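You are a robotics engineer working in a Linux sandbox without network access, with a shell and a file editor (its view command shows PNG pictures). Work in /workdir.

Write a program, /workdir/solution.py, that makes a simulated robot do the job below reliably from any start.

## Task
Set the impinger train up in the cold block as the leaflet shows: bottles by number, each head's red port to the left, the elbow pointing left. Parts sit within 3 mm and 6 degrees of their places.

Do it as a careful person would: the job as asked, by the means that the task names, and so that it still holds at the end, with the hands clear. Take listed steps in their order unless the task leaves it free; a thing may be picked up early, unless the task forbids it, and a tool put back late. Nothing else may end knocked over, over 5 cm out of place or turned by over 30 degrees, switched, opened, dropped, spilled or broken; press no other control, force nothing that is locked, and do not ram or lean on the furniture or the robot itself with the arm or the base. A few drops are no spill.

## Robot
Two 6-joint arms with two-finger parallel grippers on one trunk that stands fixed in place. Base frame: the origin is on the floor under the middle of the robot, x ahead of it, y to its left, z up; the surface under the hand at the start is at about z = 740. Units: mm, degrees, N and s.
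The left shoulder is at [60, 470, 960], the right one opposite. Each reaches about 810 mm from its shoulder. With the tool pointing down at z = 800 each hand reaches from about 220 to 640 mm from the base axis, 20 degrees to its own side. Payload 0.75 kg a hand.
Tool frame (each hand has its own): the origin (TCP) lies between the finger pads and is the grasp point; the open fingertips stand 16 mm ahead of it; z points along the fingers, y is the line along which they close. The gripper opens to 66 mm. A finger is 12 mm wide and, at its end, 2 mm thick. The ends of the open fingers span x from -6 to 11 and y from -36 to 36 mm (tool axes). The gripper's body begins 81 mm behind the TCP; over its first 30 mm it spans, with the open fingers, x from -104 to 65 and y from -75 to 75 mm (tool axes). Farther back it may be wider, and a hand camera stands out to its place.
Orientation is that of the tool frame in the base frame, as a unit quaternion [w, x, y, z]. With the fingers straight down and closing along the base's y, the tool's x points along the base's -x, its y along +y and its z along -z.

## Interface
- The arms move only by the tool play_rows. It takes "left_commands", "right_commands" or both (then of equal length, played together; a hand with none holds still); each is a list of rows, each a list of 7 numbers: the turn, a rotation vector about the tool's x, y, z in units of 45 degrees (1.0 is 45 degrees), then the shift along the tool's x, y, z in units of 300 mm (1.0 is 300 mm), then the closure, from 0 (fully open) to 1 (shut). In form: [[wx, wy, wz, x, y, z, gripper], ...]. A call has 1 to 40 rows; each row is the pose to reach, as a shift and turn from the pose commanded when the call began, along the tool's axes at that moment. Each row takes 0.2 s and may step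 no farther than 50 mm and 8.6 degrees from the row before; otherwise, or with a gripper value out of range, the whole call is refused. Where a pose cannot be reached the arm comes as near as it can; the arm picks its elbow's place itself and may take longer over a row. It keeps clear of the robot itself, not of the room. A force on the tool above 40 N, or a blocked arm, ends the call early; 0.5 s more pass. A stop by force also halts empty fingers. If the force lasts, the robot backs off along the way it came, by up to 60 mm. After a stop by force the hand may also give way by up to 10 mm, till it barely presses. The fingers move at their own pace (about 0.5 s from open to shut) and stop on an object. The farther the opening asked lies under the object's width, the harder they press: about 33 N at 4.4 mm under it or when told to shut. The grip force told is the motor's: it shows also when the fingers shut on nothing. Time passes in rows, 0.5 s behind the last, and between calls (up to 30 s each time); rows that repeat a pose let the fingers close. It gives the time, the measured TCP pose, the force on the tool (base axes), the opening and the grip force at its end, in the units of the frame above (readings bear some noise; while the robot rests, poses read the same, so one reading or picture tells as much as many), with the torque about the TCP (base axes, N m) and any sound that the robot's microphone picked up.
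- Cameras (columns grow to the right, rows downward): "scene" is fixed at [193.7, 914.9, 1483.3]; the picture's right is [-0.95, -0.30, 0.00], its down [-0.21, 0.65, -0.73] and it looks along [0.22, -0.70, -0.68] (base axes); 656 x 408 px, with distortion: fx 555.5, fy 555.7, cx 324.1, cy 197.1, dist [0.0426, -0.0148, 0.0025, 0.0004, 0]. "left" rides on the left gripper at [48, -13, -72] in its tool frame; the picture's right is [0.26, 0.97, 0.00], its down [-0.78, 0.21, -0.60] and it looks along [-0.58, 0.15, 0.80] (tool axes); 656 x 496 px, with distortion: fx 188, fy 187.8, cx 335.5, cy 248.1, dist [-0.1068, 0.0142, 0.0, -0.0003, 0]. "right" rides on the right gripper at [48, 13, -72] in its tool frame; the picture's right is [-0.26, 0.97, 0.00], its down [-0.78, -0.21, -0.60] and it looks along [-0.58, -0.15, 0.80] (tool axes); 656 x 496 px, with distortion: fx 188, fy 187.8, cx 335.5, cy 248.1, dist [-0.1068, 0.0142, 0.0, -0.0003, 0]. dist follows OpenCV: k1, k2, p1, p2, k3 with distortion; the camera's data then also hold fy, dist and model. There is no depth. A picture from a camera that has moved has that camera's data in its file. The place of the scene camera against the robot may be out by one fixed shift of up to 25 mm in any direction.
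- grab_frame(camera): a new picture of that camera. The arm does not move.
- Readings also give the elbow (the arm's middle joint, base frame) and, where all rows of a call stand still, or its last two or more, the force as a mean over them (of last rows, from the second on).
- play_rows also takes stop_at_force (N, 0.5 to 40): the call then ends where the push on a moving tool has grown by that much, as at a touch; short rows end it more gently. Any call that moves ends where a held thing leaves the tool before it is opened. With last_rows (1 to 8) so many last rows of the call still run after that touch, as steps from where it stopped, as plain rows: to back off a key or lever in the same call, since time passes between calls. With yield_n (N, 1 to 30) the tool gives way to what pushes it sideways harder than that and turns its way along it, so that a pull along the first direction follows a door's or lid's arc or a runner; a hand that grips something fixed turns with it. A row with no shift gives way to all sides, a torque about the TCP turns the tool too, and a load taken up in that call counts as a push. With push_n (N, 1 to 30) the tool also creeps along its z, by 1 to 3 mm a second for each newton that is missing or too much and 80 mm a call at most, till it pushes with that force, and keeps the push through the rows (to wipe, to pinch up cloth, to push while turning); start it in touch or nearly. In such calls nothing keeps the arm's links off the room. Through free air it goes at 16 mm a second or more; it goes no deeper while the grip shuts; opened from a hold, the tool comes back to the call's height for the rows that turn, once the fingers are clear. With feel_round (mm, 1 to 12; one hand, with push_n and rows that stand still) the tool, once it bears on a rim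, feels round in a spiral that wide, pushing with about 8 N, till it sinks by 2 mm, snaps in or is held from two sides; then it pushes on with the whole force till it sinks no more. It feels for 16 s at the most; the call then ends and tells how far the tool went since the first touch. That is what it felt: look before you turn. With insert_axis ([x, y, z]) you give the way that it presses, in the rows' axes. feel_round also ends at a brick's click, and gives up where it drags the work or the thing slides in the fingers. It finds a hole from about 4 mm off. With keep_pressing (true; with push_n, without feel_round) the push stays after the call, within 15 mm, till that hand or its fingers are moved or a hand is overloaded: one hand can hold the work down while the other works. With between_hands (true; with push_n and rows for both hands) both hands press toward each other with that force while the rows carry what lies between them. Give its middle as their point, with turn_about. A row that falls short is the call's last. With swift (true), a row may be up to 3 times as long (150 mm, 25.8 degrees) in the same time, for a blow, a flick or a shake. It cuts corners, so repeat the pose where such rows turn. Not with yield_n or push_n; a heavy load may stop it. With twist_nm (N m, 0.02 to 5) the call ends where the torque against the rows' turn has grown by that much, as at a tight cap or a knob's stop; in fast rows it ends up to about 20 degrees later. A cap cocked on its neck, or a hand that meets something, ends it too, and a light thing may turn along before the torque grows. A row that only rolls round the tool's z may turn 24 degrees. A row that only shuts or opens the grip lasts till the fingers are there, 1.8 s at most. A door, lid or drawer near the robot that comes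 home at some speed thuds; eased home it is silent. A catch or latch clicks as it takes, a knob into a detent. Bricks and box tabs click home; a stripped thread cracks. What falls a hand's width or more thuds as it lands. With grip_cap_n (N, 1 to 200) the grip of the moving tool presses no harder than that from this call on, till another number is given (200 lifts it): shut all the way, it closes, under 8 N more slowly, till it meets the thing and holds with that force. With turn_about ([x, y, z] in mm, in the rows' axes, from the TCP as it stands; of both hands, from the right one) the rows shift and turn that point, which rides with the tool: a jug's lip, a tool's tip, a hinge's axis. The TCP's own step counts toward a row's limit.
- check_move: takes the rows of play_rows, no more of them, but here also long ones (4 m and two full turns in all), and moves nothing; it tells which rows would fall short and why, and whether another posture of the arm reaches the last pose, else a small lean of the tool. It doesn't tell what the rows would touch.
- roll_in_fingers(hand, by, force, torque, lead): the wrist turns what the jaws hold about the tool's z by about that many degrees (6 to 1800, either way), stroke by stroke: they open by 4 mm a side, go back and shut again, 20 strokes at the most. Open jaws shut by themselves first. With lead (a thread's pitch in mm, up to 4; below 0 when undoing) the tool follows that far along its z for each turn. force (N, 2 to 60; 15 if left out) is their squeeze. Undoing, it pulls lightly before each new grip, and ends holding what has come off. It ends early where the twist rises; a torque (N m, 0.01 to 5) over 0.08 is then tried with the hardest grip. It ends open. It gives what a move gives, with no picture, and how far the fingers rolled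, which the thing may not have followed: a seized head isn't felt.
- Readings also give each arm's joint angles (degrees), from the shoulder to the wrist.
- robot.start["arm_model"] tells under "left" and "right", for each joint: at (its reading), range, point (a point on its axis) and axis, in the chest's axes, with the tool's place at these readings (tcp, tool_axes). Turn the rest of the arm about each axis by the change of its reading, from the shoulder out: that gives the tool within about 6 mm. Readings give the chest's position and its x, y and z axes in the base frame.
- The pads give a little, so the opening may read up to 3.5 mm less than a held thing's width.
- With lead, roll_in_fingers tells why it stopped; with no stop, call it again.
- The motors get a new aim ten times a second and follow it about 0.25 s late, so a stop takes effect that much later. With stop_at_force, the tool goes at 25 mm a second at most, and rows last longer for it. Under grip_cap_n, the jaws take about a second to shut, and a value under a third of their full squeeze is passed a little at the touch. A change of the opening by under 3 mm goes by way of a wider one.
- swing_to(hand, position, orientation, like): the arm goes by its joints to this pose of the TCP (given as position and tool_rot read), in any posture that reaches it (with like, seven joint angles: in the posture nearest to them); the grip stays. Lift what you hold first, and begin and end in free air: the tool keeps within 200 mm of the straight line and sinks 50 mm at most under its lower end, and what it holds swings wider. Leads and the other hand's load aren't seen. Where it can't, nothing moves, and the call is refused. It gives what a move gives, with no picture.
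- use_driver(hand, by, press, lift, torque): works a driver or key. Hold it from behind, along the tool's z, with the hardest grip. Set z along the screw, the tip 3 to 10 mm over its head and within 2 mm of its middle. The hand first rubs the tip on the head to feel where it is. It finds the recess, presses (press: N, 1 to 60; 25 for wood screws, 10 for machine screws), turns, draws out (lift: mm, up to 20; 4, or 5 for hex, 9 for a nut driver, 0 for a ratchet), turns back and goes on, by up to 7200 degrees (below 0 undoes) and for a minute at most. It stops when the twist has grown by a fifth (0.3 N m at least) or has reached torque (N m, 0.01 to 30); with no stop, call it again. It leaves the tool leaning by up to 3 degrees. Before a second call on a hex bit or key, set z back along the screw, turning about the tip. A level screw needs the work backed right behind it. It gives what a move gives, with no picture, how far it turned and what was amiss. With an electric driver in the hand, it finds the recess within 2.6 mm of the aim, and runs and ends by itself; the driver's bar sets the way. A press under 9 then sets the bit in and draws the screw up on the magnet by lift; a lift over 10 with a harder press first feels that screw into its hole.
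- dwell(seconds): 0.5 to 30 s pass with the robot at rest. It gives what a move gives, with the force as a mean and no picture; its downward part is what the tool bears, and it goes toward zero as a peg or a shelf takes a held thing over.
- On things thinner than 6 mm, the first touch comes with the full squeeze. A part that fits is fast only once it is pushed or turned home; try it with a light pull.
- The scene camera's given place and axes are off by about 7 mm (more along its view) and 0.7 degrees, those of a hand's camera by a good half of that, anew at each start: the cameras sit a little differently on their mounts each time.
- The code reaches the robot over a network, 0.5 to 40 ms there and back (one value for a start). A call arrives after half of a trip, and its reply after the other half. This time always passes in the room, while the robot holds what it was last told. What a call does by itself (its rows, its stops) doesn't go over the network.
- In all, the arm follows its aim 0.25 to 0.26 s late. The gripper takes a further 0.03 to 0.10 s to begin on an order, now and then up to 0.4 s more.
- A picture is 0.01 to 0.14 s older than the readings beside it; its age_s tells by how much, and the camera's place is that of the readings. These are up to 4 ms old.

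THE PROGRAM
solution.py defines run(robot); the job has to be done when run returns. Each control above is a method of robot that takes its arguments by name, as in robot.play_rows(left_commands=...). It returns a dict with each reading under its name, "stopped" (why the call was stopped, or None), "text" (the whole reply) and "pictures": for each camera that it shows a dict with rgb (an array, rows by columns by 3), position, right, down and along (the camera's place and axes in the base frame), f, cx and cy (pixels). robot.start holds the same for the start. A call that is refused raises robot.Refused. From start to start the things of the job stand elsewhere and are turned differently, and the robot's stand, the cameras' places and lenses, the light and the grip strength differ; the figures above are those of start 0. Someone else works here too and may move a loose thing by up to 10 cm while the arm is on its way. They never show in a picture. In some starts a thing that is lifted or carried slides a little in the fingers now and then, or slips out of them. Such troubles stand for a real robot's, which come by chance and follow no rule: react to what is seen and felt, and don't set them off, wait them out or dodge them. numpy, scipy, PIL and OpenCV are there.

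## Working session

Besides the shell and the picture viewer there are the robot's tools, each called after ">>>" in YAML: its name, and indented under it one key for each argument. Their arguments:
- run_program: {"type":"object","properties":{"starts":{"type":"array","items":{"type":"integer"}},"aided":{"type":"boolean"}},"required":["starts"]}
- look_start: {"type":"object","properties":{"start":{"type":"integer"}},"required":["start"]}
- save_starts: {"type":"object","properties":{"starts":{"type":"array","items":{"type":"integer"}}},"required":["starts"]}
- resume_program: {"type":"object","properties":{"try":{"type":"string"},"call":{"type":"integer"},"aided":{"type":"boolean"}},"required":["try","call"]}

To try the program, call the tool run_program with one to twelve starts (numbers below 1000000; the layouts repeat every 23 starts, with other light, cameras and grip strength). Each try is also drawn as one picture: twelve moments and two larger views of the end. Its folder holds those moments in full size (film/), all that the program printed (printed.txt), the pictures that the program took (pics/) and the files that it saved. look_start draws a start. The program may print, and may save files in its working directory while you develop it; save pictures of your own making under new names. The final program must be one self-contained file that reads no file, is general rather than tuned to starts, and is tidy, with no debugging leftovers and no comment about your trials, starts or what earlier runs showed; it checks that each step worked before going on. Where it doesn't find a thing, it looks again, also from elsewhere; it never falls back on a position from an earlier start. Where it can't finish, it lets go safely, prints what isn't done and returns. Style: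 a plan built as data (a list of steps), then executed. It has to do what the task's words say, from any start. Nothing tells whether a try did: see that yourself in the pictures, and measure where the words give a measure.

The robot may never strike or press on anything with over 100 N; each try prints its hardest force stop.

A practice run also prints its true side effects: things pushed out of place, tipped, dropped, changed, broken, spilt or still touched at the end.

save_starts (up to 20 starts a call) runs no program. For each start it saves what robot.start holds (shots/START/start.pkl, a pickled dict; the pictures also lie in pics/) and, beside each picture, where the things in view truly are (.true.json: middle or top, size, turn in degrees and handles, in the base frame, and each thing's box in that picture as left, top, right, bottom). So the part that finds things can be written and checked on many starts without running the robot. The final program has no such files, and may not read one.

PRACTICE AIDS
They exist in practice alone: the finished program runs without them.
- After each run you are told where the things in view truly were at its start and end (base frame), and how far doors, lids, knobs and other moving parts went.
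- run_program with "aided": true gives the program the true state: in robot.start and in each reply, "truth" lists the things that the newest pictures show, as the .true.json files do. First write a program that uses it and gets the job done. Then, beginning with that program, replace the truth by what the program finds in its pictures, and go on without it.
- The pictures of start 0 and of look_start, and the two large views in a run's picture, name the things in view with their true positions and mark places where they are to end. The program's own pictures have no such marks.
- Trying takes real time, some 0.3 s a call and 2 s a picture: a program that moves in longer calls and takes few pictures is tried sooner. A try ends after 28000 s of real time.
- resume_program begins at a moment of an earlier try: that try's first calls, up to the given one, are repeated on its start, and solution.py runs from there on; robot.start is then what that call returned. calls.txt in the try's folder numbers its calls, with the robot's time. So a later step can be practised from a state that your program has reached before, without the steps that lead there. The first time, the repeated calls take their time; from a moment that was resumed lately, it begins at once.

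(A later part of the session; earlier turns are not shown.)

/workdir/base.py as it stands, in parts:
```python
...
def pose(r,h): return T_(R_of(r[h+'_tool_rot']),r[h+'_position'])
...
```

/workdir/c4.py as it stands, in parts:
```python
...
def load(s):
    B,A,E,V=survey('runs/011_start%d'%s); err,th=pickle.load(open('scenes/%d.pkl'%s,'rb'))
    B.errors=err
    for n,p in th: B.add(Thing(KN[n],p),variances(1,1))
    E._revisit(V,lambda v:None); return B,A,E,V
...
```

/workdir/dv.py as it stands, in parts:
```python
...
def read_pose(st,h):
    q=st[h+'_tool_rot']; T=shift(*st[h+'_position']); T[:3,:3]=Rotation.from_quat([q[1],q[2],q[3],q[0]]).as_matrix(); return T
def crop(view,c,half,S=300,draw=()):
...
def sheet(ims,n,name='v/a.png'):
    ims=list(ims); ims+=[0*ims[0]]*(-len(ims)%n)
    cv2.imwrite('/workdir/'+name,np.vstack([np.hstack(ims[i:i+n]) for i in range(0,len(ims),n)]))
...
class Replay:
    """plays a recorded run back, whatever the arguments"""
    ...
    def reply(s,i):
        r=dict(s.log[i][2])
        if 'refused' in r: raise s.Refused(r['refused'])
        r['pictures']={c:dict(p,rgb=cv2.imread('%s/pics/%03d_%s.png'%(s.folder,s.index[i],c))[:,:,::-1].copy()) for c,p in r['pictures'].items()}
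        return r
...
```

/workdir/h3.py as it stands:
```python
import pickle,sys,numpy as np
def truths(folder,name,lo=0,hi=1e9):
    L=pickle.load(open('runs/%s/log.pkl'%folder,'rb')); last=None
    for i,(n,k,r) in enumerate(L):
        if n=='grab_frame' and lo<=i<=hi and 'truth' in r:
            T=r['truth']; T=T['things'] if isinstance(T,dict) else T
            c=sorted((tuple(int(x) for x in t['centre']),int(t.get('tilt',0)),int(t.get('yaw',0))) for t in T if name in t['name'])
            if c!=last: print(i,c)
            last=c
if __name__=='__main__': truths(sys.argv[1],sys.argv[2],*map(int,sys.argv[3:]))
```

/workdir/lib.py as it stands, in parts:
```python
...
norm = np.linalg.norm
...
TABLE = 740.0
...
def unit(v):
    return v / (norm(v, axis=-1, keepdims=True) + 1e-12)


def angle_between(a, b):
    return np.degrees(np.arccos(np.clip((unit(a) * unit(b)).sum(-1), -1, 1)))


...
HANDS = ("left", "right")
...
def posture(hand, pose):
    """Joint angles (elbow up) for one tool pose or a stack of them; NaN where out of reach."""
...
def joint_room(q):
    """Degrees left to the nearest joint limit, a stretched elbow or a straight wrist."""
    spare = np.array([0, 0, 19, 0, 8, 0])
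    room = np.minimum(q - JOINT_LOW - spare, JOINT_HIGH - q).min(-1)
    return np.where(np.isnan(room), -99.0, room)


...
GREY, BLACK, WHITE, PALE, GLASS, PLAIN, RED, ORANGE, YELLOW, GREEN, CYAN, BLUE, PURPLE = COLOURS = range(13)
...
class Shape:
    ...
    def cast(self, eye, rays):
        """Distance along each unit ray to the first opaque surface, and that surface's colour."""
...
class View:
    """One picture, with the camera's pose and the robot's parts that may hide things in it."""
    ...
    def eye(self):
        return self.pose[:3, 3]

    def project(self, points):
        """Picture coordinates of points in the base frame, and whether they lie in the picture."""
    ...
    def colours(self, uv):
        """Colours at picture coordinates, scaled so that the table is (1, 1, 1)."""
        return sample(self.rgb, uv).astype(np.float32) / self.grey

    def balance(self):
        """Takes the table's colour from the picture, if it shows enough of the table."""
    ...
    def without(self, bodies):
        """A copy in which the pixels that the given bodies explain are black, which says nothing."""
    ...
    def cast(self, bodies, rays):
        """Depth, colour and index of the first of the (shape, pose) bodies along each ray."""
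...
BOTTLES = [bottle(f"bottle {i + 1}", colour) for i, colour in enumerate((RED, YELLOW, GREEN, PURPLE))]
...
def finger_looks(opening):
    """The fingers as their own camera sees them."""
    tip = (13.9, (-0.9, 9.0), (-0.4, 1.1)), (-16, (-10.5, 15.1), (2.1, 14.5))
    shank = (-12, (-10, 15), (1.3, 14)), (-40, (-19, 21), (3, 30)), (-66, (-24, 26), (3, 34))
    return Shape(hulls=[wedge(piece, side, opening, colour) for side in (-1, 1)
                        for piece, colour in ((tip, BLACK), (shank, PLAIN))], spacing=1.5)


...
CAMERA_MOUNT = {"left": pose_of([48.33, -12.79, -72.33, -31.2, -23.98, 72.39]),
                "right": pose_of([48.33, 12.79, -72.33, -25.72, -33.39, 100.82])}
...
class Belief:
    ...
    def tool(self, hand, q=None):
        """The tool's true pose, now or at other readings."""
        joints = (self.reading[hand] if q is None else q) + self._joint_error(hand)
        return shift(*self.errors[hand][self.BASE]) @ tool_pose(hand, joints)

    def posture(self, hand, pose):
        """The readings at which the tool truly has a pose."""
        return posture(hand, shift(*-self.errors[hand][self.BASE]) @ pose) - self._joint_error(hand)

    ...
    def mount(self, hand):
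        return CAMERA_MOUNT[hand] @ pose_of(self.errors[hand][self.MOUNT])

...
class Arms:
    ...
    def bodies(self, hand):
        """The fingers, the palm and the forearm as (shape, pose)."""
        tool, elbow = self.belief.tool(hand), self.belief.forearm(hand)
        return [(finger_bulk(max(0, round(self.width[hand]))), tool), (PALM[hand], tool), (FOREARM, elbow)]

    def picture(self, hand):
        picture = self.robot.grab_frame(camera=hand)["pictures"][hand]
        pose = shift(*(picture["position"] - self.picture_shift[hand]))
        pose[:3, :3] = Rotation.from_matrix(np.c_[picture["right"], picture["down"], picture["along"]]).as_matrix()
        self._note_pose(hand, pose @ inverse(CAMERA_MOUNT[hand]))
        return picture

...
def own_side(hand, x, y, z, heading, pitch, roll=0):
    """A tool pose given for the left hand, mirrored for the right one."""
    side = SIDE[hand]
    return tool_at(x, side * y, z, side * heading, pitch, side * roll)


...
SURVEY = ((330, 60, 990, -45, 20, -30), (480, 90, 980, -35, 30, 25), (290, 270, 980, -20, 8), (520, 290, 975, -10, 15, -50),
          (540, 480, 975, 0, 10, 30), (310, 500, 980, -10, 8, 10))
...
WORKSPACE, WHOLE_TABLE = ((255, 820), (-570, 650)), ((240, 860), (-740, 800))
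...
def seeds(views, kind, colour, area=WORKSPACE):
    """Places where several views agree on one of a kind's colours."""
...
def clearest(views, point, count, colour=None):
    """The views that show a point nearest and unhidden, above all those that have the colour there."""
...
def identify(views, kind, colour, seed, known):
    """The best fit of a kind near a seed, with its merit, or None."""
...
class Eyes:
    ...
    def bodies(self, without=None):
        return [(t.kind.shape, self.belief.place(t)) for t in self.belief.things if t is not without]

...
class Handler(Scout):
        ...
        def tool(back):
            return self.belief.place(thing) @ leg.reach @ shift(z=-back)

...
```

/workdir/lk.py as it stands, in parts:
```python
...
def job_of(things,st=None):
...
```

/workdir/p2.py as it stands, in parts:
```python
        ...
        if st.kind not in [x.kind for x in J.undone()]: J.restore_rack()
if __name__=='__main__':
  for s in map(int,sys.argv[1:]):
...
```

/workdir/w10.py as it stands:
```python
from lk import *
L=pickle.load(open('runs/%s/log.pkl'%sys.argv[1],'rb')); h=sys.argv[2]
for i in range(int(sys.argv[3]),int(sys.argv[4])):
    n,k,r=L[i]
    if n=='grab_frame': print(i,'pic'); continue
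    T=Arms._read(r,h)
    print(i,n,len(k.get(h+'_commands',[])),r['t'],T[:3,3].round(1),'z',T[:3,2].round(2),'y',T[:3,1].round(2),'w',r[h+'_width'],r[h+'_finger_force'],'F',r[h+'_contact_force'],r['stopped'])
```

```bash
cd /workdir && grep -n "lacking\|search\|=====\|LOSE" runs/031_start33/diary.txt | head -30; cat lk.py; sed -n 1,94p src/s7_search.py; sed -n 140,202p src/s7_search.py
```

```text
3:  44.9 #28 lacking ['bottle 3', 'bottle 4', 'head']
4:  44.9 #28 search ['bottle 3', 'bottle 4', 'head']
5:  84.5 #34 lacking ['bottle 3', 'bottle 4']
6: 107.4 #41 lacking ['bottle 4']
7: 134.1 #49 lacking ['bottle 4', 'head']
8: 165.1 #57 lacking ['bottle 4', 'head']
9: 201.3 #65 lacking ['bottle 4']
10: 232.9 #73 lacking ['bottle 4']
11: 232.9 #73 ===== ice pack into slot 1 cpu 68
32: 294.6 #103 ===== ice pack into slot 2 cpu 70
61: 357.3 #136 ===== ice pack into slot 2 cpu 74
64: 372.5 #140 LOSE head
65: 372.5 #140 search ['bottle 4', 'head']
66: 377.7 #144 lacking ['bottle 4']
67: 398.7 #156 lacking ['bottle 4']
68: 417.7 #162 lacking ['bottle 4']
69: 431.6 #168 lacking ['bottle 4']
70: 444.0 #174 lacking ['bottle 4']
84: 470.8 #189 ===== bottle 1 into well 1 cpu 82
105: 507.4 #212 ===== bottle 2 into well 2 cpu 85
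126: 552.6 #238 ===== bottle 3 into well 3 cpu 88
147: 585.9 #259 ===== bottle 4 into well 4 cpu 92
148: 585.9 #259 search ['bottle 4']
149: 604.5 #266 lacking ['bottle 4']
150: 631.6 #274 lacking ['bottle 4']
151: 656.3 #282 lacking ['bottle 4']
152: 680.2 #290 lacking ['bottle 4']
153: 704.0 #298 lacking ['bottle 4']
154: 715.1 #304 lacking ['bottle 4']
155: 730.2 #310 lacking ['bottle 4']
from dv import *
KINDS={k.name:k for k in PARTS+[BLOCK,RACK,BOARD]}
class Run:
    def __init__(s,folder):
        s.R=Replay('runs/'+folder); s.looks={l[0]:l for l in pickle.load(open('runs/'+folder+'/looks.pkl','rb'))}
    def view(s,i):
        _,hand,pose,grey,things,tool=s.looks[i]; v=View(s.R.reply(i)['pictures'][hand],pose); v.grey=grey; v.hand=hand
        j=max(k for k in range(i+1) if hand+'_width' in s.R.log[k][2]); v.opening=s.R.log[j][2][hand+'_width']
        v.robot_parts=[(finger_looks(v.opening),tool)]; v.tool=tool
        return v,[(KINDS[n],p) for n,p in things]
    def near(s,i,name=None):
        v,th=s.view(i); c=[t for t in th if name is None or t[0].name.startswith(name)]
        t=min(c,key=lambda t:norm(moved(t[1],t[0].shape.middle)-v.tool[:3,3])); return v,t,[(k.shape,p) for k,p in th if p is not t[1]]
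def marked(v,shape,pose,others):
    o=Outline(v,shape,pose,others); found,_,trust,hidden=o.measure(pose,1.5); met=(trust>.15)&(abs(found)<1); P=moved(pose,o.points)
    return [(P[met&~hidden],(0,255,0)),(P[~met&~hidden],(255,0,255)),(P[hidden],(0,255,255))]
def show(items,half=45,S=330,n=4,plain=True):
    ims=[]
    for folder,i,name,c in items:
        v,(k,p),others=Run(folder).near(i,name); c=moved(p,np.array(c if c is not None else k.shape.middle,float))
        if plain: ims.append(crop(v,c,half,S))
        ims.append(crop(v,c,half,S,marked(v,k.shape,p,others)))
    sheet(ims,n)
class NoRobot:
    Refused=Exception
    def __init__(s): s.start=pickle.load(open('/workdir/shots/0/start.pkl','rb'))
def job_of(things,st=None):
    J=Job(NoRobot(),build_plan()); B=J.belief
    for n,p,*h in things:
        t=Thing(KINDS[n],p); t.holder=h[0] if h else None; B.add(t,variances(1,1))
    J.block=J.eyes.of_kind(BLOCK)[0]
    for h in HANDS: B.reading[h]=posture(h,own_side(h,*PARKED))
    if st:
        B.errors,B.reading,J.arms.width=st['errors'],st['reading'],st['width']
        for s,i in zip(J.plan,st['steps']): s.thing=None if i is None else B.things[i]
        if st['held']:
            h,p,pt=st['held']; t=[t for t in B.things if t.holder==h][0]; J.held=Leg(t,h,Grasp(p,[o for o in t.kind.holds if o.point==pt][0]))
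    return J
def state(folder,i=-1):
    S=pickle.load(open('runs/%s/states.pkl'%folder,'rb')); st=S[-1] if i<0 else [s for s in S if s['i']==i][0]
    J=job_of(st['things'],st); return J,([J.belief.things[k] for k in st['args'][0]],st['args'][1],J.held)
COL={GREY:(150,150,150),BLACK:(0,0,0),WHITE:(255,255,255),PALE:(200,200,200),PLAIN:(120,120,120),RED:(0,0,255),ORANGE:(0,140,255),YELLOW:(0,220,255),GREEN:(0,200,0),CYAN:(255,220,80),BLUE:(255,60,0),PURPLE:(200,0,160)}
def top(bodies,c,half,S=400,side=False):
    im=np.full((S,S,3),60,np.uint8); P=np.vstack([moved(p,s.skin(3.0)[0]) for s,p in bodies]); C=np.concatenate([s.skin(3.0)[2] for s,p in bodies])
    for i in np.argsort(P[:,2]):
        u,v=S/2-(P[i,1]-c[1])*S/2/half,S/2-(P[i,0]-c[0])*S/2/half
        if 0<=u<S and 0<=v<S: cv2.circle(im,(int(u),int(v)),1,COL.get(C[i],(230,200,200)),-1)
    return im
def scene(s):
    import c4
    B,A,E,V=c4.load(s); return job_of([(t.kind.name,t.pose) for t in B.things])


# ---------------------------------------------------------------- finding things in pictures

def _merits():
    """What it says for a pose if a surface of one colour (row) shows as another (column)."""
    merit = np.full((len(COLOURS), len(COLOURS)), -0.4)
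    merit[:, GREY], merit[:, WHITE], merit[:, BLACK] = -1, -0.7, 0
    np.fill_diagonal(merit, 1)
    merit[WHITE, GREY], merit[ORANGE, YELLOW], merit[YELLOW, ORANGE] = -0.6, 0.3, 0.3
    merit[PALE] = merit[WHITE]
    return merit


MERIT = _merits()
WORKSPACE, WHOLE_TABLE = ((255, 820), (-570, 650)), ((240, 860), (-740, 800))


@functools.lru_cache(maxsize=None)
def marks(shape):
    """Some points of a shape's coloured skin; each colour gets a fair say."""
    points, normals, colours = shape.skin(max(2.5, shape.size / 20))
    chosen, weights = [], []
    for colour in set(colours) - {GREY, GLASS, PLAIN}:
        own = np.flatnonzero(colours == colour)
        some = np.random.default_rng(0).permutation(own)[:int(7 * len(own) ** 0.5)]
        chosen += list(some)
        weights += [len(own) ** 0.5 / len(some) * (1 if colour >= RED else 0.2)] * len(some)
    return points[chosen], normals[chosen], colours[chosen], np.array(weights) / sum(weights)


def agreement(views, shape, poses):
    """For each pose, how well the pictures show the shape's colours where it would have them."""
    points, normals, colours, weights = marks(shape)
    world, facing = moved(poses, points), normals @ np.swapaxes(poses[:, :3, :3], 1, 2)
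    score = np.zeros(len(poses))
    for view in views:
        uv, inside = view.project(world)
        column, row = np.moveaxis(np.where(inside[..., None], uv + 0.5, 0).astype(int), -1, 0)
        area = np.maximum((facing * unit(view.eye - world)).sum(-1), 0)
        score += (area * inside * MERIT[colours, view.labels[row, column]]) @ weights
    return 4 * score / len(views)


def climb(views, shape, pose, spread, rounds=4, draws=70, seed=0):
    """Random search from a pose for better agreement. Returns the agreement and the pose."""
    rng, root = np.random.default_rng(seed), np.linalg.cholesky(spread)
    centre = np.zeros(6)
    for scale in 0.6 ** np.arange(rounds):
        twists = centre + scale * rng.normal(size=(draws, 6)) @ root.T * np.linspace(0, 1.3, draws)[:, None] ** 0.5
        scores = agreement(views, shape, pose @ poses_of(twists)) - 0.005 * (np.linalg.solve(root, twists.T) ** 2).sum(0)
        best = np.argsort(-scores)[:4]
        centre = twists[best].mean(0)
    return scores[best[0]], pose @ pose_of(centre)


def about(pose, point, mm, degrees):
    """Covariance in a pose's axes of errors that are given in base axes about one of its points."""
    carry = adjoint(inverse(pose) @ shift(*moved(pose, point)))
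    return carry @ variances(mm, degrees) @ carry.T


def tally(views, colour, heights, area):
    """On a grid over the table: the points, how many views show the colour there, and their share."""
    xs, ys = (np.arange(*span, 5.0) for span in area)
    grid = np.stack(np.meshgrid(xs, ys, TABLE + np.array(heights), indexing="ij"), -1)
    votes, voters = np.zeros((2, *grid.shape[:3]), np.float32)
    for view in views:
        mask = cv2.dilate((view.labels == colour).astype(np.uint8), np.ones((3, 3), np.uint8)) > 0
        near = np.nonzero(norm(grid - view.eye, axis=-1) < 540)
        uv, inside = view.project(grid[near])
        column, row = np.where(inside[:, None], uv + 0.5, 0).astype(int).T
        votes[near] += inside & mask[row, column]
        voters[near] += inside & (mask | (view.labels != BLACK))[row, column]
    return grid, votes, votes / (voters + 0.7)


def seeds(views, kind, colour, area=WORKSPACE):
    """Places where several views agree on one of a kind's colours."""
    points, _, colours = kind.shape.skin(4.0)
    blur = points[colours == colour].std(0).max() / 8 + 0.7
    grid, votes, share = tally(views, colour, kind.heights, area)
    weight = np.where(votes >= min(2, len(views)), share ** 3, 0)
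    flat = cv2.GaussianBlur(weight.max(2), (0, 0), blur)
    peaks = np.argwhere((flat >= cv2.dilate(flat, np.ones((5, 5), np.uint8))) & (flat > 0.004))
    found = []
    for i, j in sorted(peaks, key=lambda p: -flat[tuple(p)]):
        levels = weight[max(i - 2, 0):i + 3, max(j - 2, 0):j + 3].sum((0, 1)) ** 2 + 1e-9
        seed = np.r_[grid[i, j, 0, :2], grid[i, j, :, 2] @ levels / levels.sum()]
        if len(found) < 3 + 3 * kind.count and all(norm(seed - other) > 15 for other in found):
            found.append(seed)
    return found



def guesses(kind, colour, seed):
    """Every way that a thing may rest with that colour at the seed; and that colour's points on it."""
    points, _, colours = kind.shape.skin(4.0)
    key = points[colours == colour].mean(0)
    poses = []
    for rest in kind.rests:
        upright_and_alike = rest[2, 2] > 0.99 and len(kind.turns) > 1
        headings = np.arange(0, kind.turns[1] if upright_and_alike else 360, 15)
        pose = spin(2, headings) @ rest
        pose[:, :2, 3] = seed[:2] - (pose[:, :3, :3] @ key)[:, :2]
        pose[:, 2, 3] = TABLE - (points @ rest[2, :3]).min()
        poses.append(pose)
        above = seed[2] - moved(pose[0], key)[2]
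        if kind.holds and 5 < above < (200 if rest[2, 2] > 0.99 else BLOCK_TOP + 10):
            poses.append(shift(z=above) @ pose)
    return np.concatenate(poses), points[colours == colour]


def rough_poses(views, kind, colour, seed, height, degrees):
    """Poses near a seed that agree best with the views' colours: score, pose and spread, best first."""
    poses, patch = guesses(kind, colour, seed)
    mm, found = 4 + 0.6 * patch.std(0).max(), []
    for pose in poses[np.argsort(-agreement(views, kind.shape, poses))]:
        if len(found) < 6 and all(difference(kind, pose, other)[1] > 35 for other in found):
            found.append(pose)
    spreads = [about(pose, patch.mean(0), (mm, mm, height), degrees) for pose in found]
    return sorted(((*climb(views, kind.shape, p, s), s) for p, s in zip(found, spreads)), key=lambda c: -c[0])


def lettering(views, pose):
    """How streaky the pictures show the band on a pack's faces in which its lettering belongs."""
    x, z, streaks = *np.meshgrid(np.arange(-34, 35, 3.0), np.arange(52, 61, 2.0)), 0
    for view in views:
        facing = unit(moved(inverse(pose), view.eye) - ICE_PACK.shape.middle)[1]
        uv, inside = view.project(moved(pose, np.stack([x, np.full_like(x, np.sign(facing) * ICE_PACK.shape.high[1]), z], -1)))
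        red, _, blue = np.moveaxis(view.colours(uv), -1, 0)
        if abs(facing) > 0.3 and (inside & (blue > 0.3)).mean() > 0.6:
            streaks += np.median(np.abs(np.diff(red / (blue + 0.05)))[(inside & (blue > 0.3))[:, 1:]])
    return streaks


def identify(views, kind, colour, seed, known):
    """The best fit of a kind near a seed, with its merit, or None."""
    rough, best = rough_poses(views, kind, colour, seed, 4, (6, 6, 8)), None
    for score, pose, spread in rough[:3]:
        if score > max(0.1, 0.7 * rough[0][0]):
            score, pose = climb(views, kind.shape, pose, spread / 3, 5, 90)
            fit = fit_shape(views, kind.shape, pose, spread / 6, known)
            if fit and 0.3 < fit.support < 0.75:
                fit = fit_shape(views, kind.shape, fit.pose, spread / 6, known)
            if fit and (best is None or fit.support + score / 2 > best[0]):
                best = fit.support + score / 2, fit
    if best and kind in BOTTLES and abs(best[1].pose[2, 2]) < 0.7:
        over = shift(z=sum(BAND)) @ spin(0, 180)
        other = fit_shape(views, kind.shape, best[1].pose @ over, about(best[1].pose @ over, Z * BAND[1], 0.5, 2), known)
        if other and other.count / other.expected > best[1].count / best[1].expected:
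            best = best[0], other
    if best and kind is ICE_PACK and lettering(views, best[1].pose @ PACK_OVER) > 0.01 + 2 * lettering(views, best[1].pose):
        best[1].pose = best[1].pose @ PACK_OVER
    return best
```

```bash
cd /workdir && cat dv.py | head -60; python h3.py 031_start28 "head rack" 305 312; python w10.py 031_start28 right 305 312
```

```text
import pickle,time,sys
from lib import *
np.set_printoptions(suppress=True,precision=2,linewidth=170)
def read_pose(st,h):
    q=st[h+'_tool_rot']; T=shift(*st[h+'_position']); T[:3,:3]=Rotation.from_quat([q[1],q[2],q[3],q[0]]).as_matrix(); return T
def crop(view,c,half,S=300,draw=()):
    n=unit(np.array(c)-view.eye); r=unit(np.cross(n,[0,0,1.])); dn=np.cross(n,r)
    u,v=np.meshgrid(*[np.linspace(-half,half,S)]*2); X=np.array(c)+u[...,None]*r+v[...,None]*dn
    uv=view.project(X)[0].astype(np.float32); im=cv2.remap(np.ascontiguousarray(view.rgb[:,:,::-1]),uv[...,0],uv[...,1],cv2.INTER_CUBIC)
    for P,col in draw:
        d=P-view.eye; X=view.eye+d*(norm(np.array(c)-view.eye)/(d@n))[:,None]-c
        for a,b in (np.c_[X@r,X@dn]/half+1)*(S-1)/2:
            if 0<=a<S-2 and 0<=b<S-1: im[int(round(b)),int(round(a))]=col; im[int(round(b)),int(round(a))+1]=col
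    return im
def sheet(ims,n,name='v/a.png'):
    ims=list(ims); ims+=[0*ims[0]]*(-len(ims)%n)
    cv2.imwrite('/workdir/'+name,np.vstack([np.hstack(ims[i:i+n]) for i in range(0,len(ims),n)]))
import glob,os
class Replay:
    """plays a recorded run back, whatever the arguments"""
    class Refused(Exception): pass
    def __init__(s,folder):
        s.log=pickle.load(open(folder+'/log.pkl','rb')); s.folder=folder; s.i=0
        s.files=sorted(glob.glob(folder+'/pics/*.png'),key=lambda f:int(os.path.basename(f).split('_')[0])); s.index={}
        n=0; nums=sorted({int(os.path.basename(f).split('_')[0]) for f in s.files})
        for i,(name,k,r) in enumerate(s.log):
            if r.get('pictures'): s.index[i]=nums[n] if n<len(nums) else None; n+=1
        s.start=s.reply(0)
    def reply(s,i):
        r=dict(s.log[i][2])
        if 'refused' in r: raise s.Refused(r['refused'])
        r['pictures']={c:dict(p,rgb=cv2.imread('%s/pics/%03d_%s.png'%(s.folder,s.index[i],c))[:,:,::-1].copy()) for c,p in r['pictures'].items()}
        return r
    def __getattr__(s,name):
        def call(**k):
            s.i+=1
            if s.i>=len(s.log) or s.log[s.i][0]!=name: raise SystemExit('replay diverged at %d: %s'%(s.i,name))
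            return s.reply(s.i)
        return call
def overlay(view,items,S=1):
    im=cv2.resize(np.ascontiguousarray(view.rgb[:,:,::-1]),None,fx=S,fy=S,interpolation=cv2.INTER_CUBIC)
    for shape,pose,col in items:
        o=Outline(view,shape,pose,[])
        for u,v in (view.project(moved(pose,o.points))[0]+.5)*S: cv2.circle(im,(int(u),int(v)),0 if S<2 else 1,col,-1)
    return im
305 []
305 pic
306 play_rows 3 620.5 [ 404.8 -105.3  839.2] z [-0.08  0.02 -1.  ] y [-1.   -0.    0.08] w 66.0 0.0 F [-5.2, -3.6, -0.5] None
307 play_rows 7 622.4 [ 404.6 -105.2  839.2] z [-0.09  0.02 -1.  ] y [-1.   -0.    0.09] w 37.0 33.3 F [-4.6, -4.3, -0.1] None
308 play_rows 3 623.7 [ 404.6 -105.3  839.4] z [-0.08  0.02 -1.  ] y [-1.   -0.01  0.08] w 43.2 0.1 F [-3.5, -3.9, -0.7] None
309 play_rows 22 628.7 [ 283.3 -105.5  854.5] z [-0.08  0.03 -1.  ] y [-1.   -0.    0.08] w 43.2 0.1 F [3.6, 4.0, -1.5] None
310 play_rows 7 630.8 [ 282.7 -105.3  854.5] z [-0.09  0.03 -1.  ] y [-1.   -0.    0.09] w 0.0 19.8 F [2.2, 2.9, -1.5] None
311 play_rows 3 632.4 [ 282.4 -105.1  854.7] z [-0.09  0.03 -1.  ] y [-1.   -0.    0.09] w 65.9 0.0 F [2.4, 3.1, -1.4] None
```

```bash
cd /workdir && cat src/s3_vision.py | sed -n 1,125p
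```

```text
# ---------------------------------------------------------------- pictures

# Hue (degrees), its tolerance and the least saturation of each paint, once the table is grey.
PAINTS = {RED: (0, 14, 0.35), ORANGE: (26, 8, 0.45), YELLOW: (43, 11, 0.4), GREEN: (135, 30, 0.25),
          CYAN: (198, 10, 0.25), BLUE: (220, 12, 0.3), PURPLE: (275, 25, 0.25)}
# Brightness of the unpainted surfaces against the table's.
SHADES = {GREY: 1.0, BLACK: 0.3, WHITE: 1.6, PALE: 1.35, GLASS: 1.2, PLAIN: 1.0}


def _palette():
    hues = np.float32([[[PAINTS[c][0], 1, 1] if c in PAINTS else [0, 0, 0] for c in COLOURS]])
    rgb = cv2.cvtColor(hues, cv2.COLOR_HSV2RGB)[0]
    limits = np.array([PAINTS.get(c, (0, 0, 0)) for c in COLOURS], np.float32)
    return rgb - rgb.mean(1, keepdims=True), np.array([SHADES.get(c, 1.0) for c in COLOURS]), limits


CHROMA, SHADE, PAINT_LIMITS = _palette()


def could_be(hsv, colour):
    """Whether pixels may show the given colours; lenient, for use close to an edge."""
    hue, saturation, value = hsv[..., 0], hsv[..., 1], hsv[..., 2]
    centre, tolerance, least = np.moveaxis(PAINT_LIMITS[colour], -1, 0)
    paint = (np.abs((hue - centre + 180) % 360 - 180) < 1.5 * tolerance) & (saturation > 0.7 * least)
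    return np.where(colour >= RED, paint & (value > 0.15),
                    np.where(colour == BLACK, value < 0.7,
                             (colour == GREY) | (colour == GLASS) | ((saturation < 0.35) & (value > 0.45))))


def sample(image, uv):
    """Interpolated pixels at an array of picture coordinates."""
    flat = uv.reshape(-1, 2).astype(np.float32)
    grid = np.resize(flat, (len(flat) // 512 + 1, 512, 2))
    out = cv2.remap(image, grid, None, cv2.INTER_LINEAR, borderMode=cv2.BORDER_REPLICATE)
    return out.reshape(-1, *image.shape[2:])[:len(flat)].reshape(*uv.shape[:-1], *image.shape[2:])


class View:
    """One picture, with the camera's pose and the robot's parts that may hide things in it."""

    def __init__(self, picture, pose):
        self.rgb, self.pose = np.asarray(picture["rgb"]), pose
        self.focal = np.array([picture["f"], picture.get("fy", picture["f"])], float)
        self.centre = np.array([picture["cx"], picture["cy"]], float)
        self.dist = np.array(picture.get("dist", np.zeros(5)), float)
        self.grey = np.full(3, 120.0, np.float32)
        self.robot_parts = []

    @property
    def eye(self):
        return self.pose[:3, 3]

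    def project(self, points):
        """Picture coordinates of points in the base frame, and whether they lie in the picture."""
        local = (points - self.eye) @ self.pose[:3, :3]
        depth = np.maximum(local[..., 2], 1e-3)
        x, y = local[..., 0] / depth, local[..., 1] / depth
        k1, k2, p1, p2, k3 = self.dist
        r = np.minimum(x * x + y * y, 9.0)
        gain = 1 + r * (k1 + r * (k2 + r * k3))
        uv = np.stack([x * gain + 2 * p1 * x * y + p2 * (r + 2 * x * x),
                       y * gain + p1 * (r + 2 * y * y) + 2 * p2 * x * y], -1) * self.focal + self.centre
        height, width = self.rgb.shape[:2]
        inside = (uv[..., 0] > 3) & (uv[..., 0] < width - 4) & (uv[..., 1] > 3) & (uv[..., 1] < height - 4)
        return uv, inside & (depth > 15) & (r < 5)

    def rays(self, uv):
        matrix = np.array([[self.focal[0], 0, self.centre[0]], [0, self.focal[1], self.centre[1]], [0, 0, 1]])
        flat = cv2.undistortPointsIter(np.asarray(uv, float).reshape(-1, 1, 2), matrix, self.dist, None, None,
                                       (cv2.TERM_CRITERIA_COUNT, 20, 0)).reshape(-1, 2)
        return unit(np.c_[flat, np.ones(len(flat))]) @ self.pose[:3, :3].T

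    def colours(self, uv):
        """Colours at picture coordinates, scaled so that the table is (1, 1, 1)."""
        return sample(self.rgb, uv).astype(np.float32) / self.grey

    def balance(self):
        """Takes the table's colour from the picture, if it shows enough of the table."""
        grid = np.stack(np.meshgrid(np.arange(290, 780, 15.0), np.arange(-600, 600, 15.0), [TABLE]), -1)
        uv, inside = self.project(grid.reshape(-1, 3))
        pixels = sample(self.rgb, uv[inside]).astype(np.float32).reshape(-1, 3)
        pixels = pixels[(pixels.min(1) > 0.7 * pixels.max(1)) & (pixels.max(1) > 55)]
        if len(pixels) < 150:
            return False
        level = pixels.mean(1)
        self.grey = np.median(pixels[np.abs(level / np.median(level) - 1) < 0.15], axis=0)
        return True

    def labels(self):
        """The colour class of every pixel."""
        smooth = cv2.GaussianBlur(self.rgb, (0, 0), 0.6).astype(np.float32) / self.grey
        hue, saturation, value = cv2.split(cv2.cvtColor(smooth, cv2.COLOR_RGB2HSV))
        labels = np.where(value < 0.55, BLACK, np.where(value > 1.22, WHITE, GREY)).astype(np.uint8)
        for colour, (centre, tolerance, least) in PAINTS.items():
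            near = np.abs((hue - centre + 180) % 360 - 180) <= tolerance
            labels[near & (saturation > least) & (saturation * value > 0.14)] = colour
        return labels

    def dark(self):
        return self.labels == BLACK

    def without(self, bodies):
        """A copy in which the pixels that the given bodies explain are black, which says nothing."""
        height, width = self.labels.shape
        uv = np.stack(np.meshgrid(np.arange(1.5, width, 4), np.arange(1.5, height, 4)), -1)
        _, colour, which = (part.reshape(uv.shape[:2]) for part in self.cast(bodies, self.rays(uv)))

        def spread_out(mask, size=1):
            mask = cv2.dilate(mask.astype(np.uint8), np.ones((size, size), np.uint8))
            return cv2.resize(mask, (width, height), interpolation=cv2.INTER_NEAREST) > 0

        explained = spread_out(which >= 0) & (self.labels == GREY)
        explained |= spread_out((which >= 0) & (colour < RED)) & (self.labels == WHITE)
        for paint in PAINTS:
            explained |= spread_out(colour == paint, 3) & (self.labels == paint)
        rest = copy.copy(self)
        rest.labels, rest.dark = np.where(explained, BLACK, self.labels).astype(np.uint8), self.dark
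        return rest

    def cast(self, bodies, rays):
        """Depth, colour and index of the first of the (shape, pose) bodies along each ray."""
```

```bash
cd /workdir && export OMP_NUM_THREADS=1 && cat > w18.py <<'E'
from lk import *
import sys
def views_of(folder,lo,hi):
    R=Replay('runs/'+folder); L=pickle.load(open('runs/'+folder+'/states.pkl','rb'))[0]; J=job_of(L['things'],L); B=J.belief; V=[]
    for i in range(max(lo,1),hi):
        r=R.log[i][2]
        if R.log[i][0]=='grab_frame':
            h=R.log[i][1]['camera']; p=R.reply(i)['pictures'][h]
            j=max(k for k in range(i+1) if h+'_position' in R.log[k][2]); q=posture(h,read_pose(R.log[j][2],h))
            v=View(p,B.tool(h,q)@B.mount(h)); v.hand=h; v.balance(); v.i=i; v.robot_parts=[(finger_looks(66.),B.tool(h,q))]; V.append(v)
    return J,V
if __name__=='__main__':
    J,V=views_of(sys.argv[1],int(sys.argv[2]),int(sys.argv[3])); c=np.array(list(map(float,sys.argv[4:7])))
    V=[v for v in V if v.project(c)[1] and norm(v.eye-c)<540]; V=sorted(V,key=lambda v:norm(v.eye-c))[:8]
    for v in V:
        uv=v.project(c+np.array([0,0,20]))[0]; print(v.i,v.hand,v.eye.round(),v.grey,cv2.cvtColor(np.float32(v.colours(uv[None])[None]),cv2.COLOR_RGB2HSV)[0,0])
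    sheet([crop(v,c,80,250) for v in V],4)
E
python w18.py 031_start33 0 74 281 464 790
```

```text
14 left [ 251.  512. 1051.] [128. 127. 124.] [273.43   0.02   0.96]
8 left [ 235.  283. 1050.] [130. 130. 127.] [201.82   0.06   0.95]
10 left [ 472.  258. 1037.] [123. 122. 119.] [271.41   0.53   0.66]
41 right [298.  75. 955.] [131. 131. 129.] [252.32   0.09   0.87]
```

View /workdir/v/a.png

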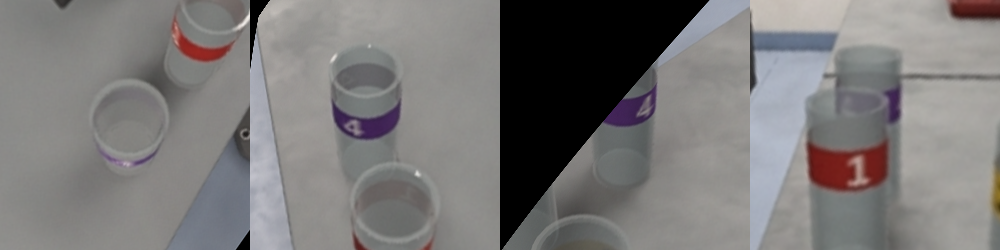

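```bash
cd /workdir && export OMP_NUM_THREADS=1 && cat > w19.py <<'E'
from w18 import *
J,V=views_of('031_start33',0,620); c=np.array([281,464,810.]); k=BOTTLES[3]; known=J.eyes.bodies()
near=[v for v in V if v.project(c)[1] and norm(v.eye-c)<400]; print([(v.i,v.hand[0],v.eye.round().tolist()) for v in near])
def test(W,area):
    rest=[v.without(known) for v in W]
    for s in seeds(rest,k,PURPLE,area):
        cl=clearest(rest,s,4,PURPLE); r=identify(cl,k,PURPLE,s,known) if cl else None
        print('   seed',s.round(),[v.i for v in cl],r and (round(r[0],2),round(r[1].support,2),r[1].expected,r[1].pose[:3,3].round()))
print('survey'); test([v for v in V if v.i<29],WORKSPACE)
for v in near:
    if v.i>200: W=[w for w in V if abs(w.i-v.i)<5]; print(v.i,[w.i for w in W]); test(W,WHOLE_TABLE)
sheet([crop(v,c,80,200) for v in near[:10]],5)
E
python w19.py; grep -c "left out" runs/031_start33/printed.txt; grep -n "search\|=====" runs/031_start33/diary.txt | tail -8
```

```text
[(8, 'l', [235.0, 283.0, 1050.0]), (10, 'l', [472.0, 258.0, 1037.0]), (14, 'l', [251.0, 512.0, 1051.0]), (192, 'l', [311.0, 453.0, 958.0]), (194, 'l', [305.0, 443.0, 915.0]), (198, 'l', [303.0, 436.0, 950.0]), (201, 'l', [480.0, 222.0, 961.0]), (203, 'l', [479.0, 223.0, 942.0]), (212, 'l', [498.0, 225.0, 966.0]), (214, 'l', [299.0, 312.0, 959.0]), (217, 'l', [308.0, 315.0, 915.0]), (221, 'l', [314.0, 317.0, 951.0]), (240, 'l', [224.0, 198.0, 959.0]), (242, 'l', [236.0, 197.0, 916.0]), (246, 'l', [245.0, 196.0, 953.0]), (383, 'l', [352.0, 460.0, 912.0]), (411, 'l', [585.0, 603.0, 906.0]), (450, 'l', [649.0, 499.0, 906.0]), (456, 'l', [379.0, 696.0, 918.0]), (462, 'l', [287.0, 517.0, 918.0]), (586, 'l', [352.0, 459.0, 912.0]), (614, 'l', [585.0, 603.0, 906.0])]
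survey
   seed [255. 480. 779.] [14, 8, 17] None
   seed [355.  -5. 768.] [4, 21, 17, 6] None
   seed [585.  40. 795.] [6, 19, 4, 17] None
   seed [705.  80. 780.] [6, 10, 19, 4] None
201 [198, 201, 203]
   seed [240. 515. 768.] [203, 201] (np.float64(0.57), np.float64(0.35), np.int64(79), array([195., 449., 773.]))
203 [201, 203]
   seed [240. 515. 768.] [203, 201] (np.float64(0.57), np.float64(0.35), np.int64(79), array([195., 449., 773.]))
212 [209, 212, 214]
   seed [285. 470. 796.] [214, 212] (np.float64(0.95), np.float64(0.77), np.int64(263), array([273., 469., 738.]))
   seed [240. 505. 765.] [214] (np.float64(0.46), np.float64(0.19), np.int64(212), array([251., 546., 761.]))
   seed [395. 225. 773.] [209, 212, 214] None
214 [212, 214, 217]
   seed [275. 465. 797.] [217, 214] (np.float64(1.14), np.float64(0.78), np.int64(388), array([273., 469., 739.]))
   seed [425. 225. 815.] [217, 214, 212] None
217 [214, 217, 221]
   seed [275. 475. 784.] [217, 221, 214] (np.float64(1.09), np.float64(0.75), np.int64(592), array([274., 469., 739.]))
   seed [440. 215. 796.] [221, 214, 217] None
221 [217, 221, 223, 225]
   seed [275. 480. 781.] [217, 221] (np.float64(0.51), np.float64(0.25), np.int64(416), array([249., 555., 777.]))
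   seed [725.  75. 765.] [225, 223] None
   seed [675.  95. 797.] [223, 225] None
   seed [575.  50. 792.] [225, 223] None
   seed [ 545. -240.  815.] [225, 223] None
   seed [425. 225. 815.] [217, 221] None
240 [238, 240, 242]
   seed [290. 520. 776.] [242, 240] (np.float64(0.92), np.float64(0.57), np.int64(121), array([218., 526., 762.]))
   seed [285. 500. 783.] [242, 240] (np.float64(1.05), np.float64(0.73), np.int64(123), array([214., 483., 774.]))
   seed [280. 480. 798.] [240, 242] (np.float64(1.24), np.float64(0.83), np.int64(190), array([276., 471., 735.]))
   seed [360. -10. 766.] [240, 242, 238] (np.float64(0.27), np.float64(0.15), np.int64(176), array([291., -30., 758.]))
   seed [330.  40. 805.] [242, 240] (np.float64(0.32), np.float64(0.19), np.int64(60), array([405.,  78., 812.]))
242 [238, 240, 242, 246]
   seed [280. 485. 791.] [246, 240, 242] (np.float64(0.86), np.float64(0.54), np.int64(222), array([223., 485., 775.]))
   seed [285. 515. 773.] [242, 246, 240] (np.float64(0.78), np.float64(0.46), np.int64(209), array([213., 483., 775.]))
   seed [360. -10. 766.] [246, 240, 242, 238] (np.float64(0.18), np.float64(0.05), np.int64(150), array([352., -93., 762.]))
   seed [330.  40. 807.] [246, 240, 242] (np.float64(0.19), np.float64(0.1), np.int64(327), array([259.,  23., 811.]))
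246 [242, 246, 248, 250]
   seed [290. 530. 769.] [242, 246] (np.float64(0.63), np.float64(0.25), np.int64(88), array([227., 551., 772.]))
   seed [280. 470. 801.] [246, 242] (np.float64(1.25), np.float64(0.83), np.int64(116), array([276., 473., 738.]))
   seed [360. -10. 767.] [246, 242, 248, 250] (np.float64(0.16), np.float64(0.11), np.int64(256), array([288., -14., 759.]))
   seed [725.  80. 765.] [248, 250, 242] None
   seed [580.  45. 803.] [250, 248] None
   seed [730.  25. 765.] [248, 250] None
383 [379, 381, 383, 385]
   seed [595.  35. 795.] [383, 385] None
411 [407, 409, 411, 413, 415]
450 [446, 448, 450, 452, 454]
456 [452, 454, 456, 458, 460]
462 [458, 460, 462, 464]
586 [582, 584, 586, 588]
614 [610, 612, 614, 616, 618]
0
147: 585.9 #259 ===== bottle 4 into well 4 cpu 92
148: 585.9 #259 search ['bottle 4']
180:1094.5 #462 ===== bottle 4 into well 4 cpu 107
181:1094.5 #462 search ['bottle 4']
213:1600.6 #665 ===== bottle 4 into well 4 cpu 120
214:1600.6 #665 search ['bottle 4']
246:2107.4 #868 ===== bottle 4 into well 4 cpu 133
247:2107.4 #868 search ['bottle 4']
```

```bash
cd /workdir && export OMP_NUM_THREADS=1 && cat > w20.py <<'E'
from lk import *
pic=pickle.load(open('shots/0/start.pkl','rb'))['pictures']['left']
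G=np.stack(np.meshgrid(np.arange(265,760,55.),np.arange(600,-601,-60.),[TABLE+70],indexing='ij'),-1)[:,:,0]
def cover(spec):
    n=0
    for h in HANDS:
        T=own_side(h,*spec); v=View(pic,T@CAMERA_MOUNT[h]); uv,ins=v.project(G); d=G-v.eye
        ins&=(uv[...,0]>15)&(uv[...,0]<640)&(uv[...,1]>15)&(uv[...,1]<480)
        dep,_,which=v.cast([(finger_looks(66.),T)],unit(d).reshape(-1,3)); free=(which<0).reshape(ins.shape)
        n=n+(ins&free&(norm(d,axis=-1)<430)&(angle_between(d,-Z)>17))
    return n
base=sum(cover(s) for s in SURVEY); print(base)
w=np.exp(-1.0*base)*(G[...,0]<700)*(abs(G[...,1])<545); best=[]
for x,y,pitch,roll in itertools.product((340,400,460),(200,280,360,440,520),(0,10),range(-150,151,30)):
    s=(x,y,985,0,pitch,roll)
    if joint_room(posture('left',own_side('left',*s)))>12: best.append(((cover(s)*w).sum(),s))
best.sort(reverse=True); print(best[:6]); print(base+cover(best[0][1]))
E
python w20.py
```

```text
[[1 1 1 2 2 1 2 4 2 3 4 3 2 5 2 1 2 2 1 1 1]
 [2 3 3 3 3 3 4 5 3 4 4 4 3 5 4 3 3 3 3 3 2]
 [3 3 3 3 3 3 3 4 3 3 4 3 3 4 3 3 3 3 3 3 3]
 [1 3 3 4 3 3 4 5 3 4 4 4 3 5 4 3 3 4 3 3 1]
 [1 1 3 3 3 3 3 4 3 4 4 4 3 4 3 3 3 3 3 1 1]
 [1 2 1 2 4 5 2 3 3 4 4 4 3 3 2 5 4 2 1 2 1]
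 [2 3 3 3 1 1 2 3 4 4 4 4 4 3 2 1 1 3 3 3 2]
 [1 2 2 2 2 2 2 2 3 3 2 3 3 2 2 2 2 2 2 2 1]
 [1 1 2 2 2 3 2 2 2 3 4 3 2 2 2 3 2 2 2 1 1]]
[(np.float64(10.078283611403652), (460, 360, 985, 0, 10, -60)), (np.float64(9.913048176141206), (400, 280, 985, 0, 0, -30)), (np.float64(9.890826912219886), (460, 280, 985, 0, 0, -30)), (np.float64(9.75526170452224), (400, 280, 985, 0, 0, 0)), (np.float64(9.676786357632086), (400, 280, 985, 0, 10, -90)), (np.float64(9.63651661519293), (460, 360, 985, 0, 0, -60))]
[[1 2 2 3 3 2 2 4 2 3 4 3 2 5 2 2 3 3 2 2 1]
 [2 4 4 4 4 4 4 5 3 4 4 4 3 5 4 4 4 4 4 4 2]
 [3 3 4 4 4 3 3 4 3 3 4 3 3 4 3 3 4 4 4 3 3]
 [2 3 4 5 3 3 4 5 3 4 4 4 3 5 4 3 3 5 4 3 2]
 [2 2 4 4 3 3 4 4 3 4 4 4 3 4 4 3 3 4 4 2 2]
 [2 3 2 3 5 6 3 3 3 4 4 4 3 3 3 6 5 3 2 3 2]
 [3 4 4 4 2 2 3 4 4 4 4 4 4 4 3 2 2 4 4 4 3]
 [1 3 3 2 3 3 3 3 3 3 2 3 3 3 3 3 3 2 3 3 1]
 [1 2 2 2 3 4 3 3 2 3 4 3 2 3 3 4 3 2 2 2 1]]
```

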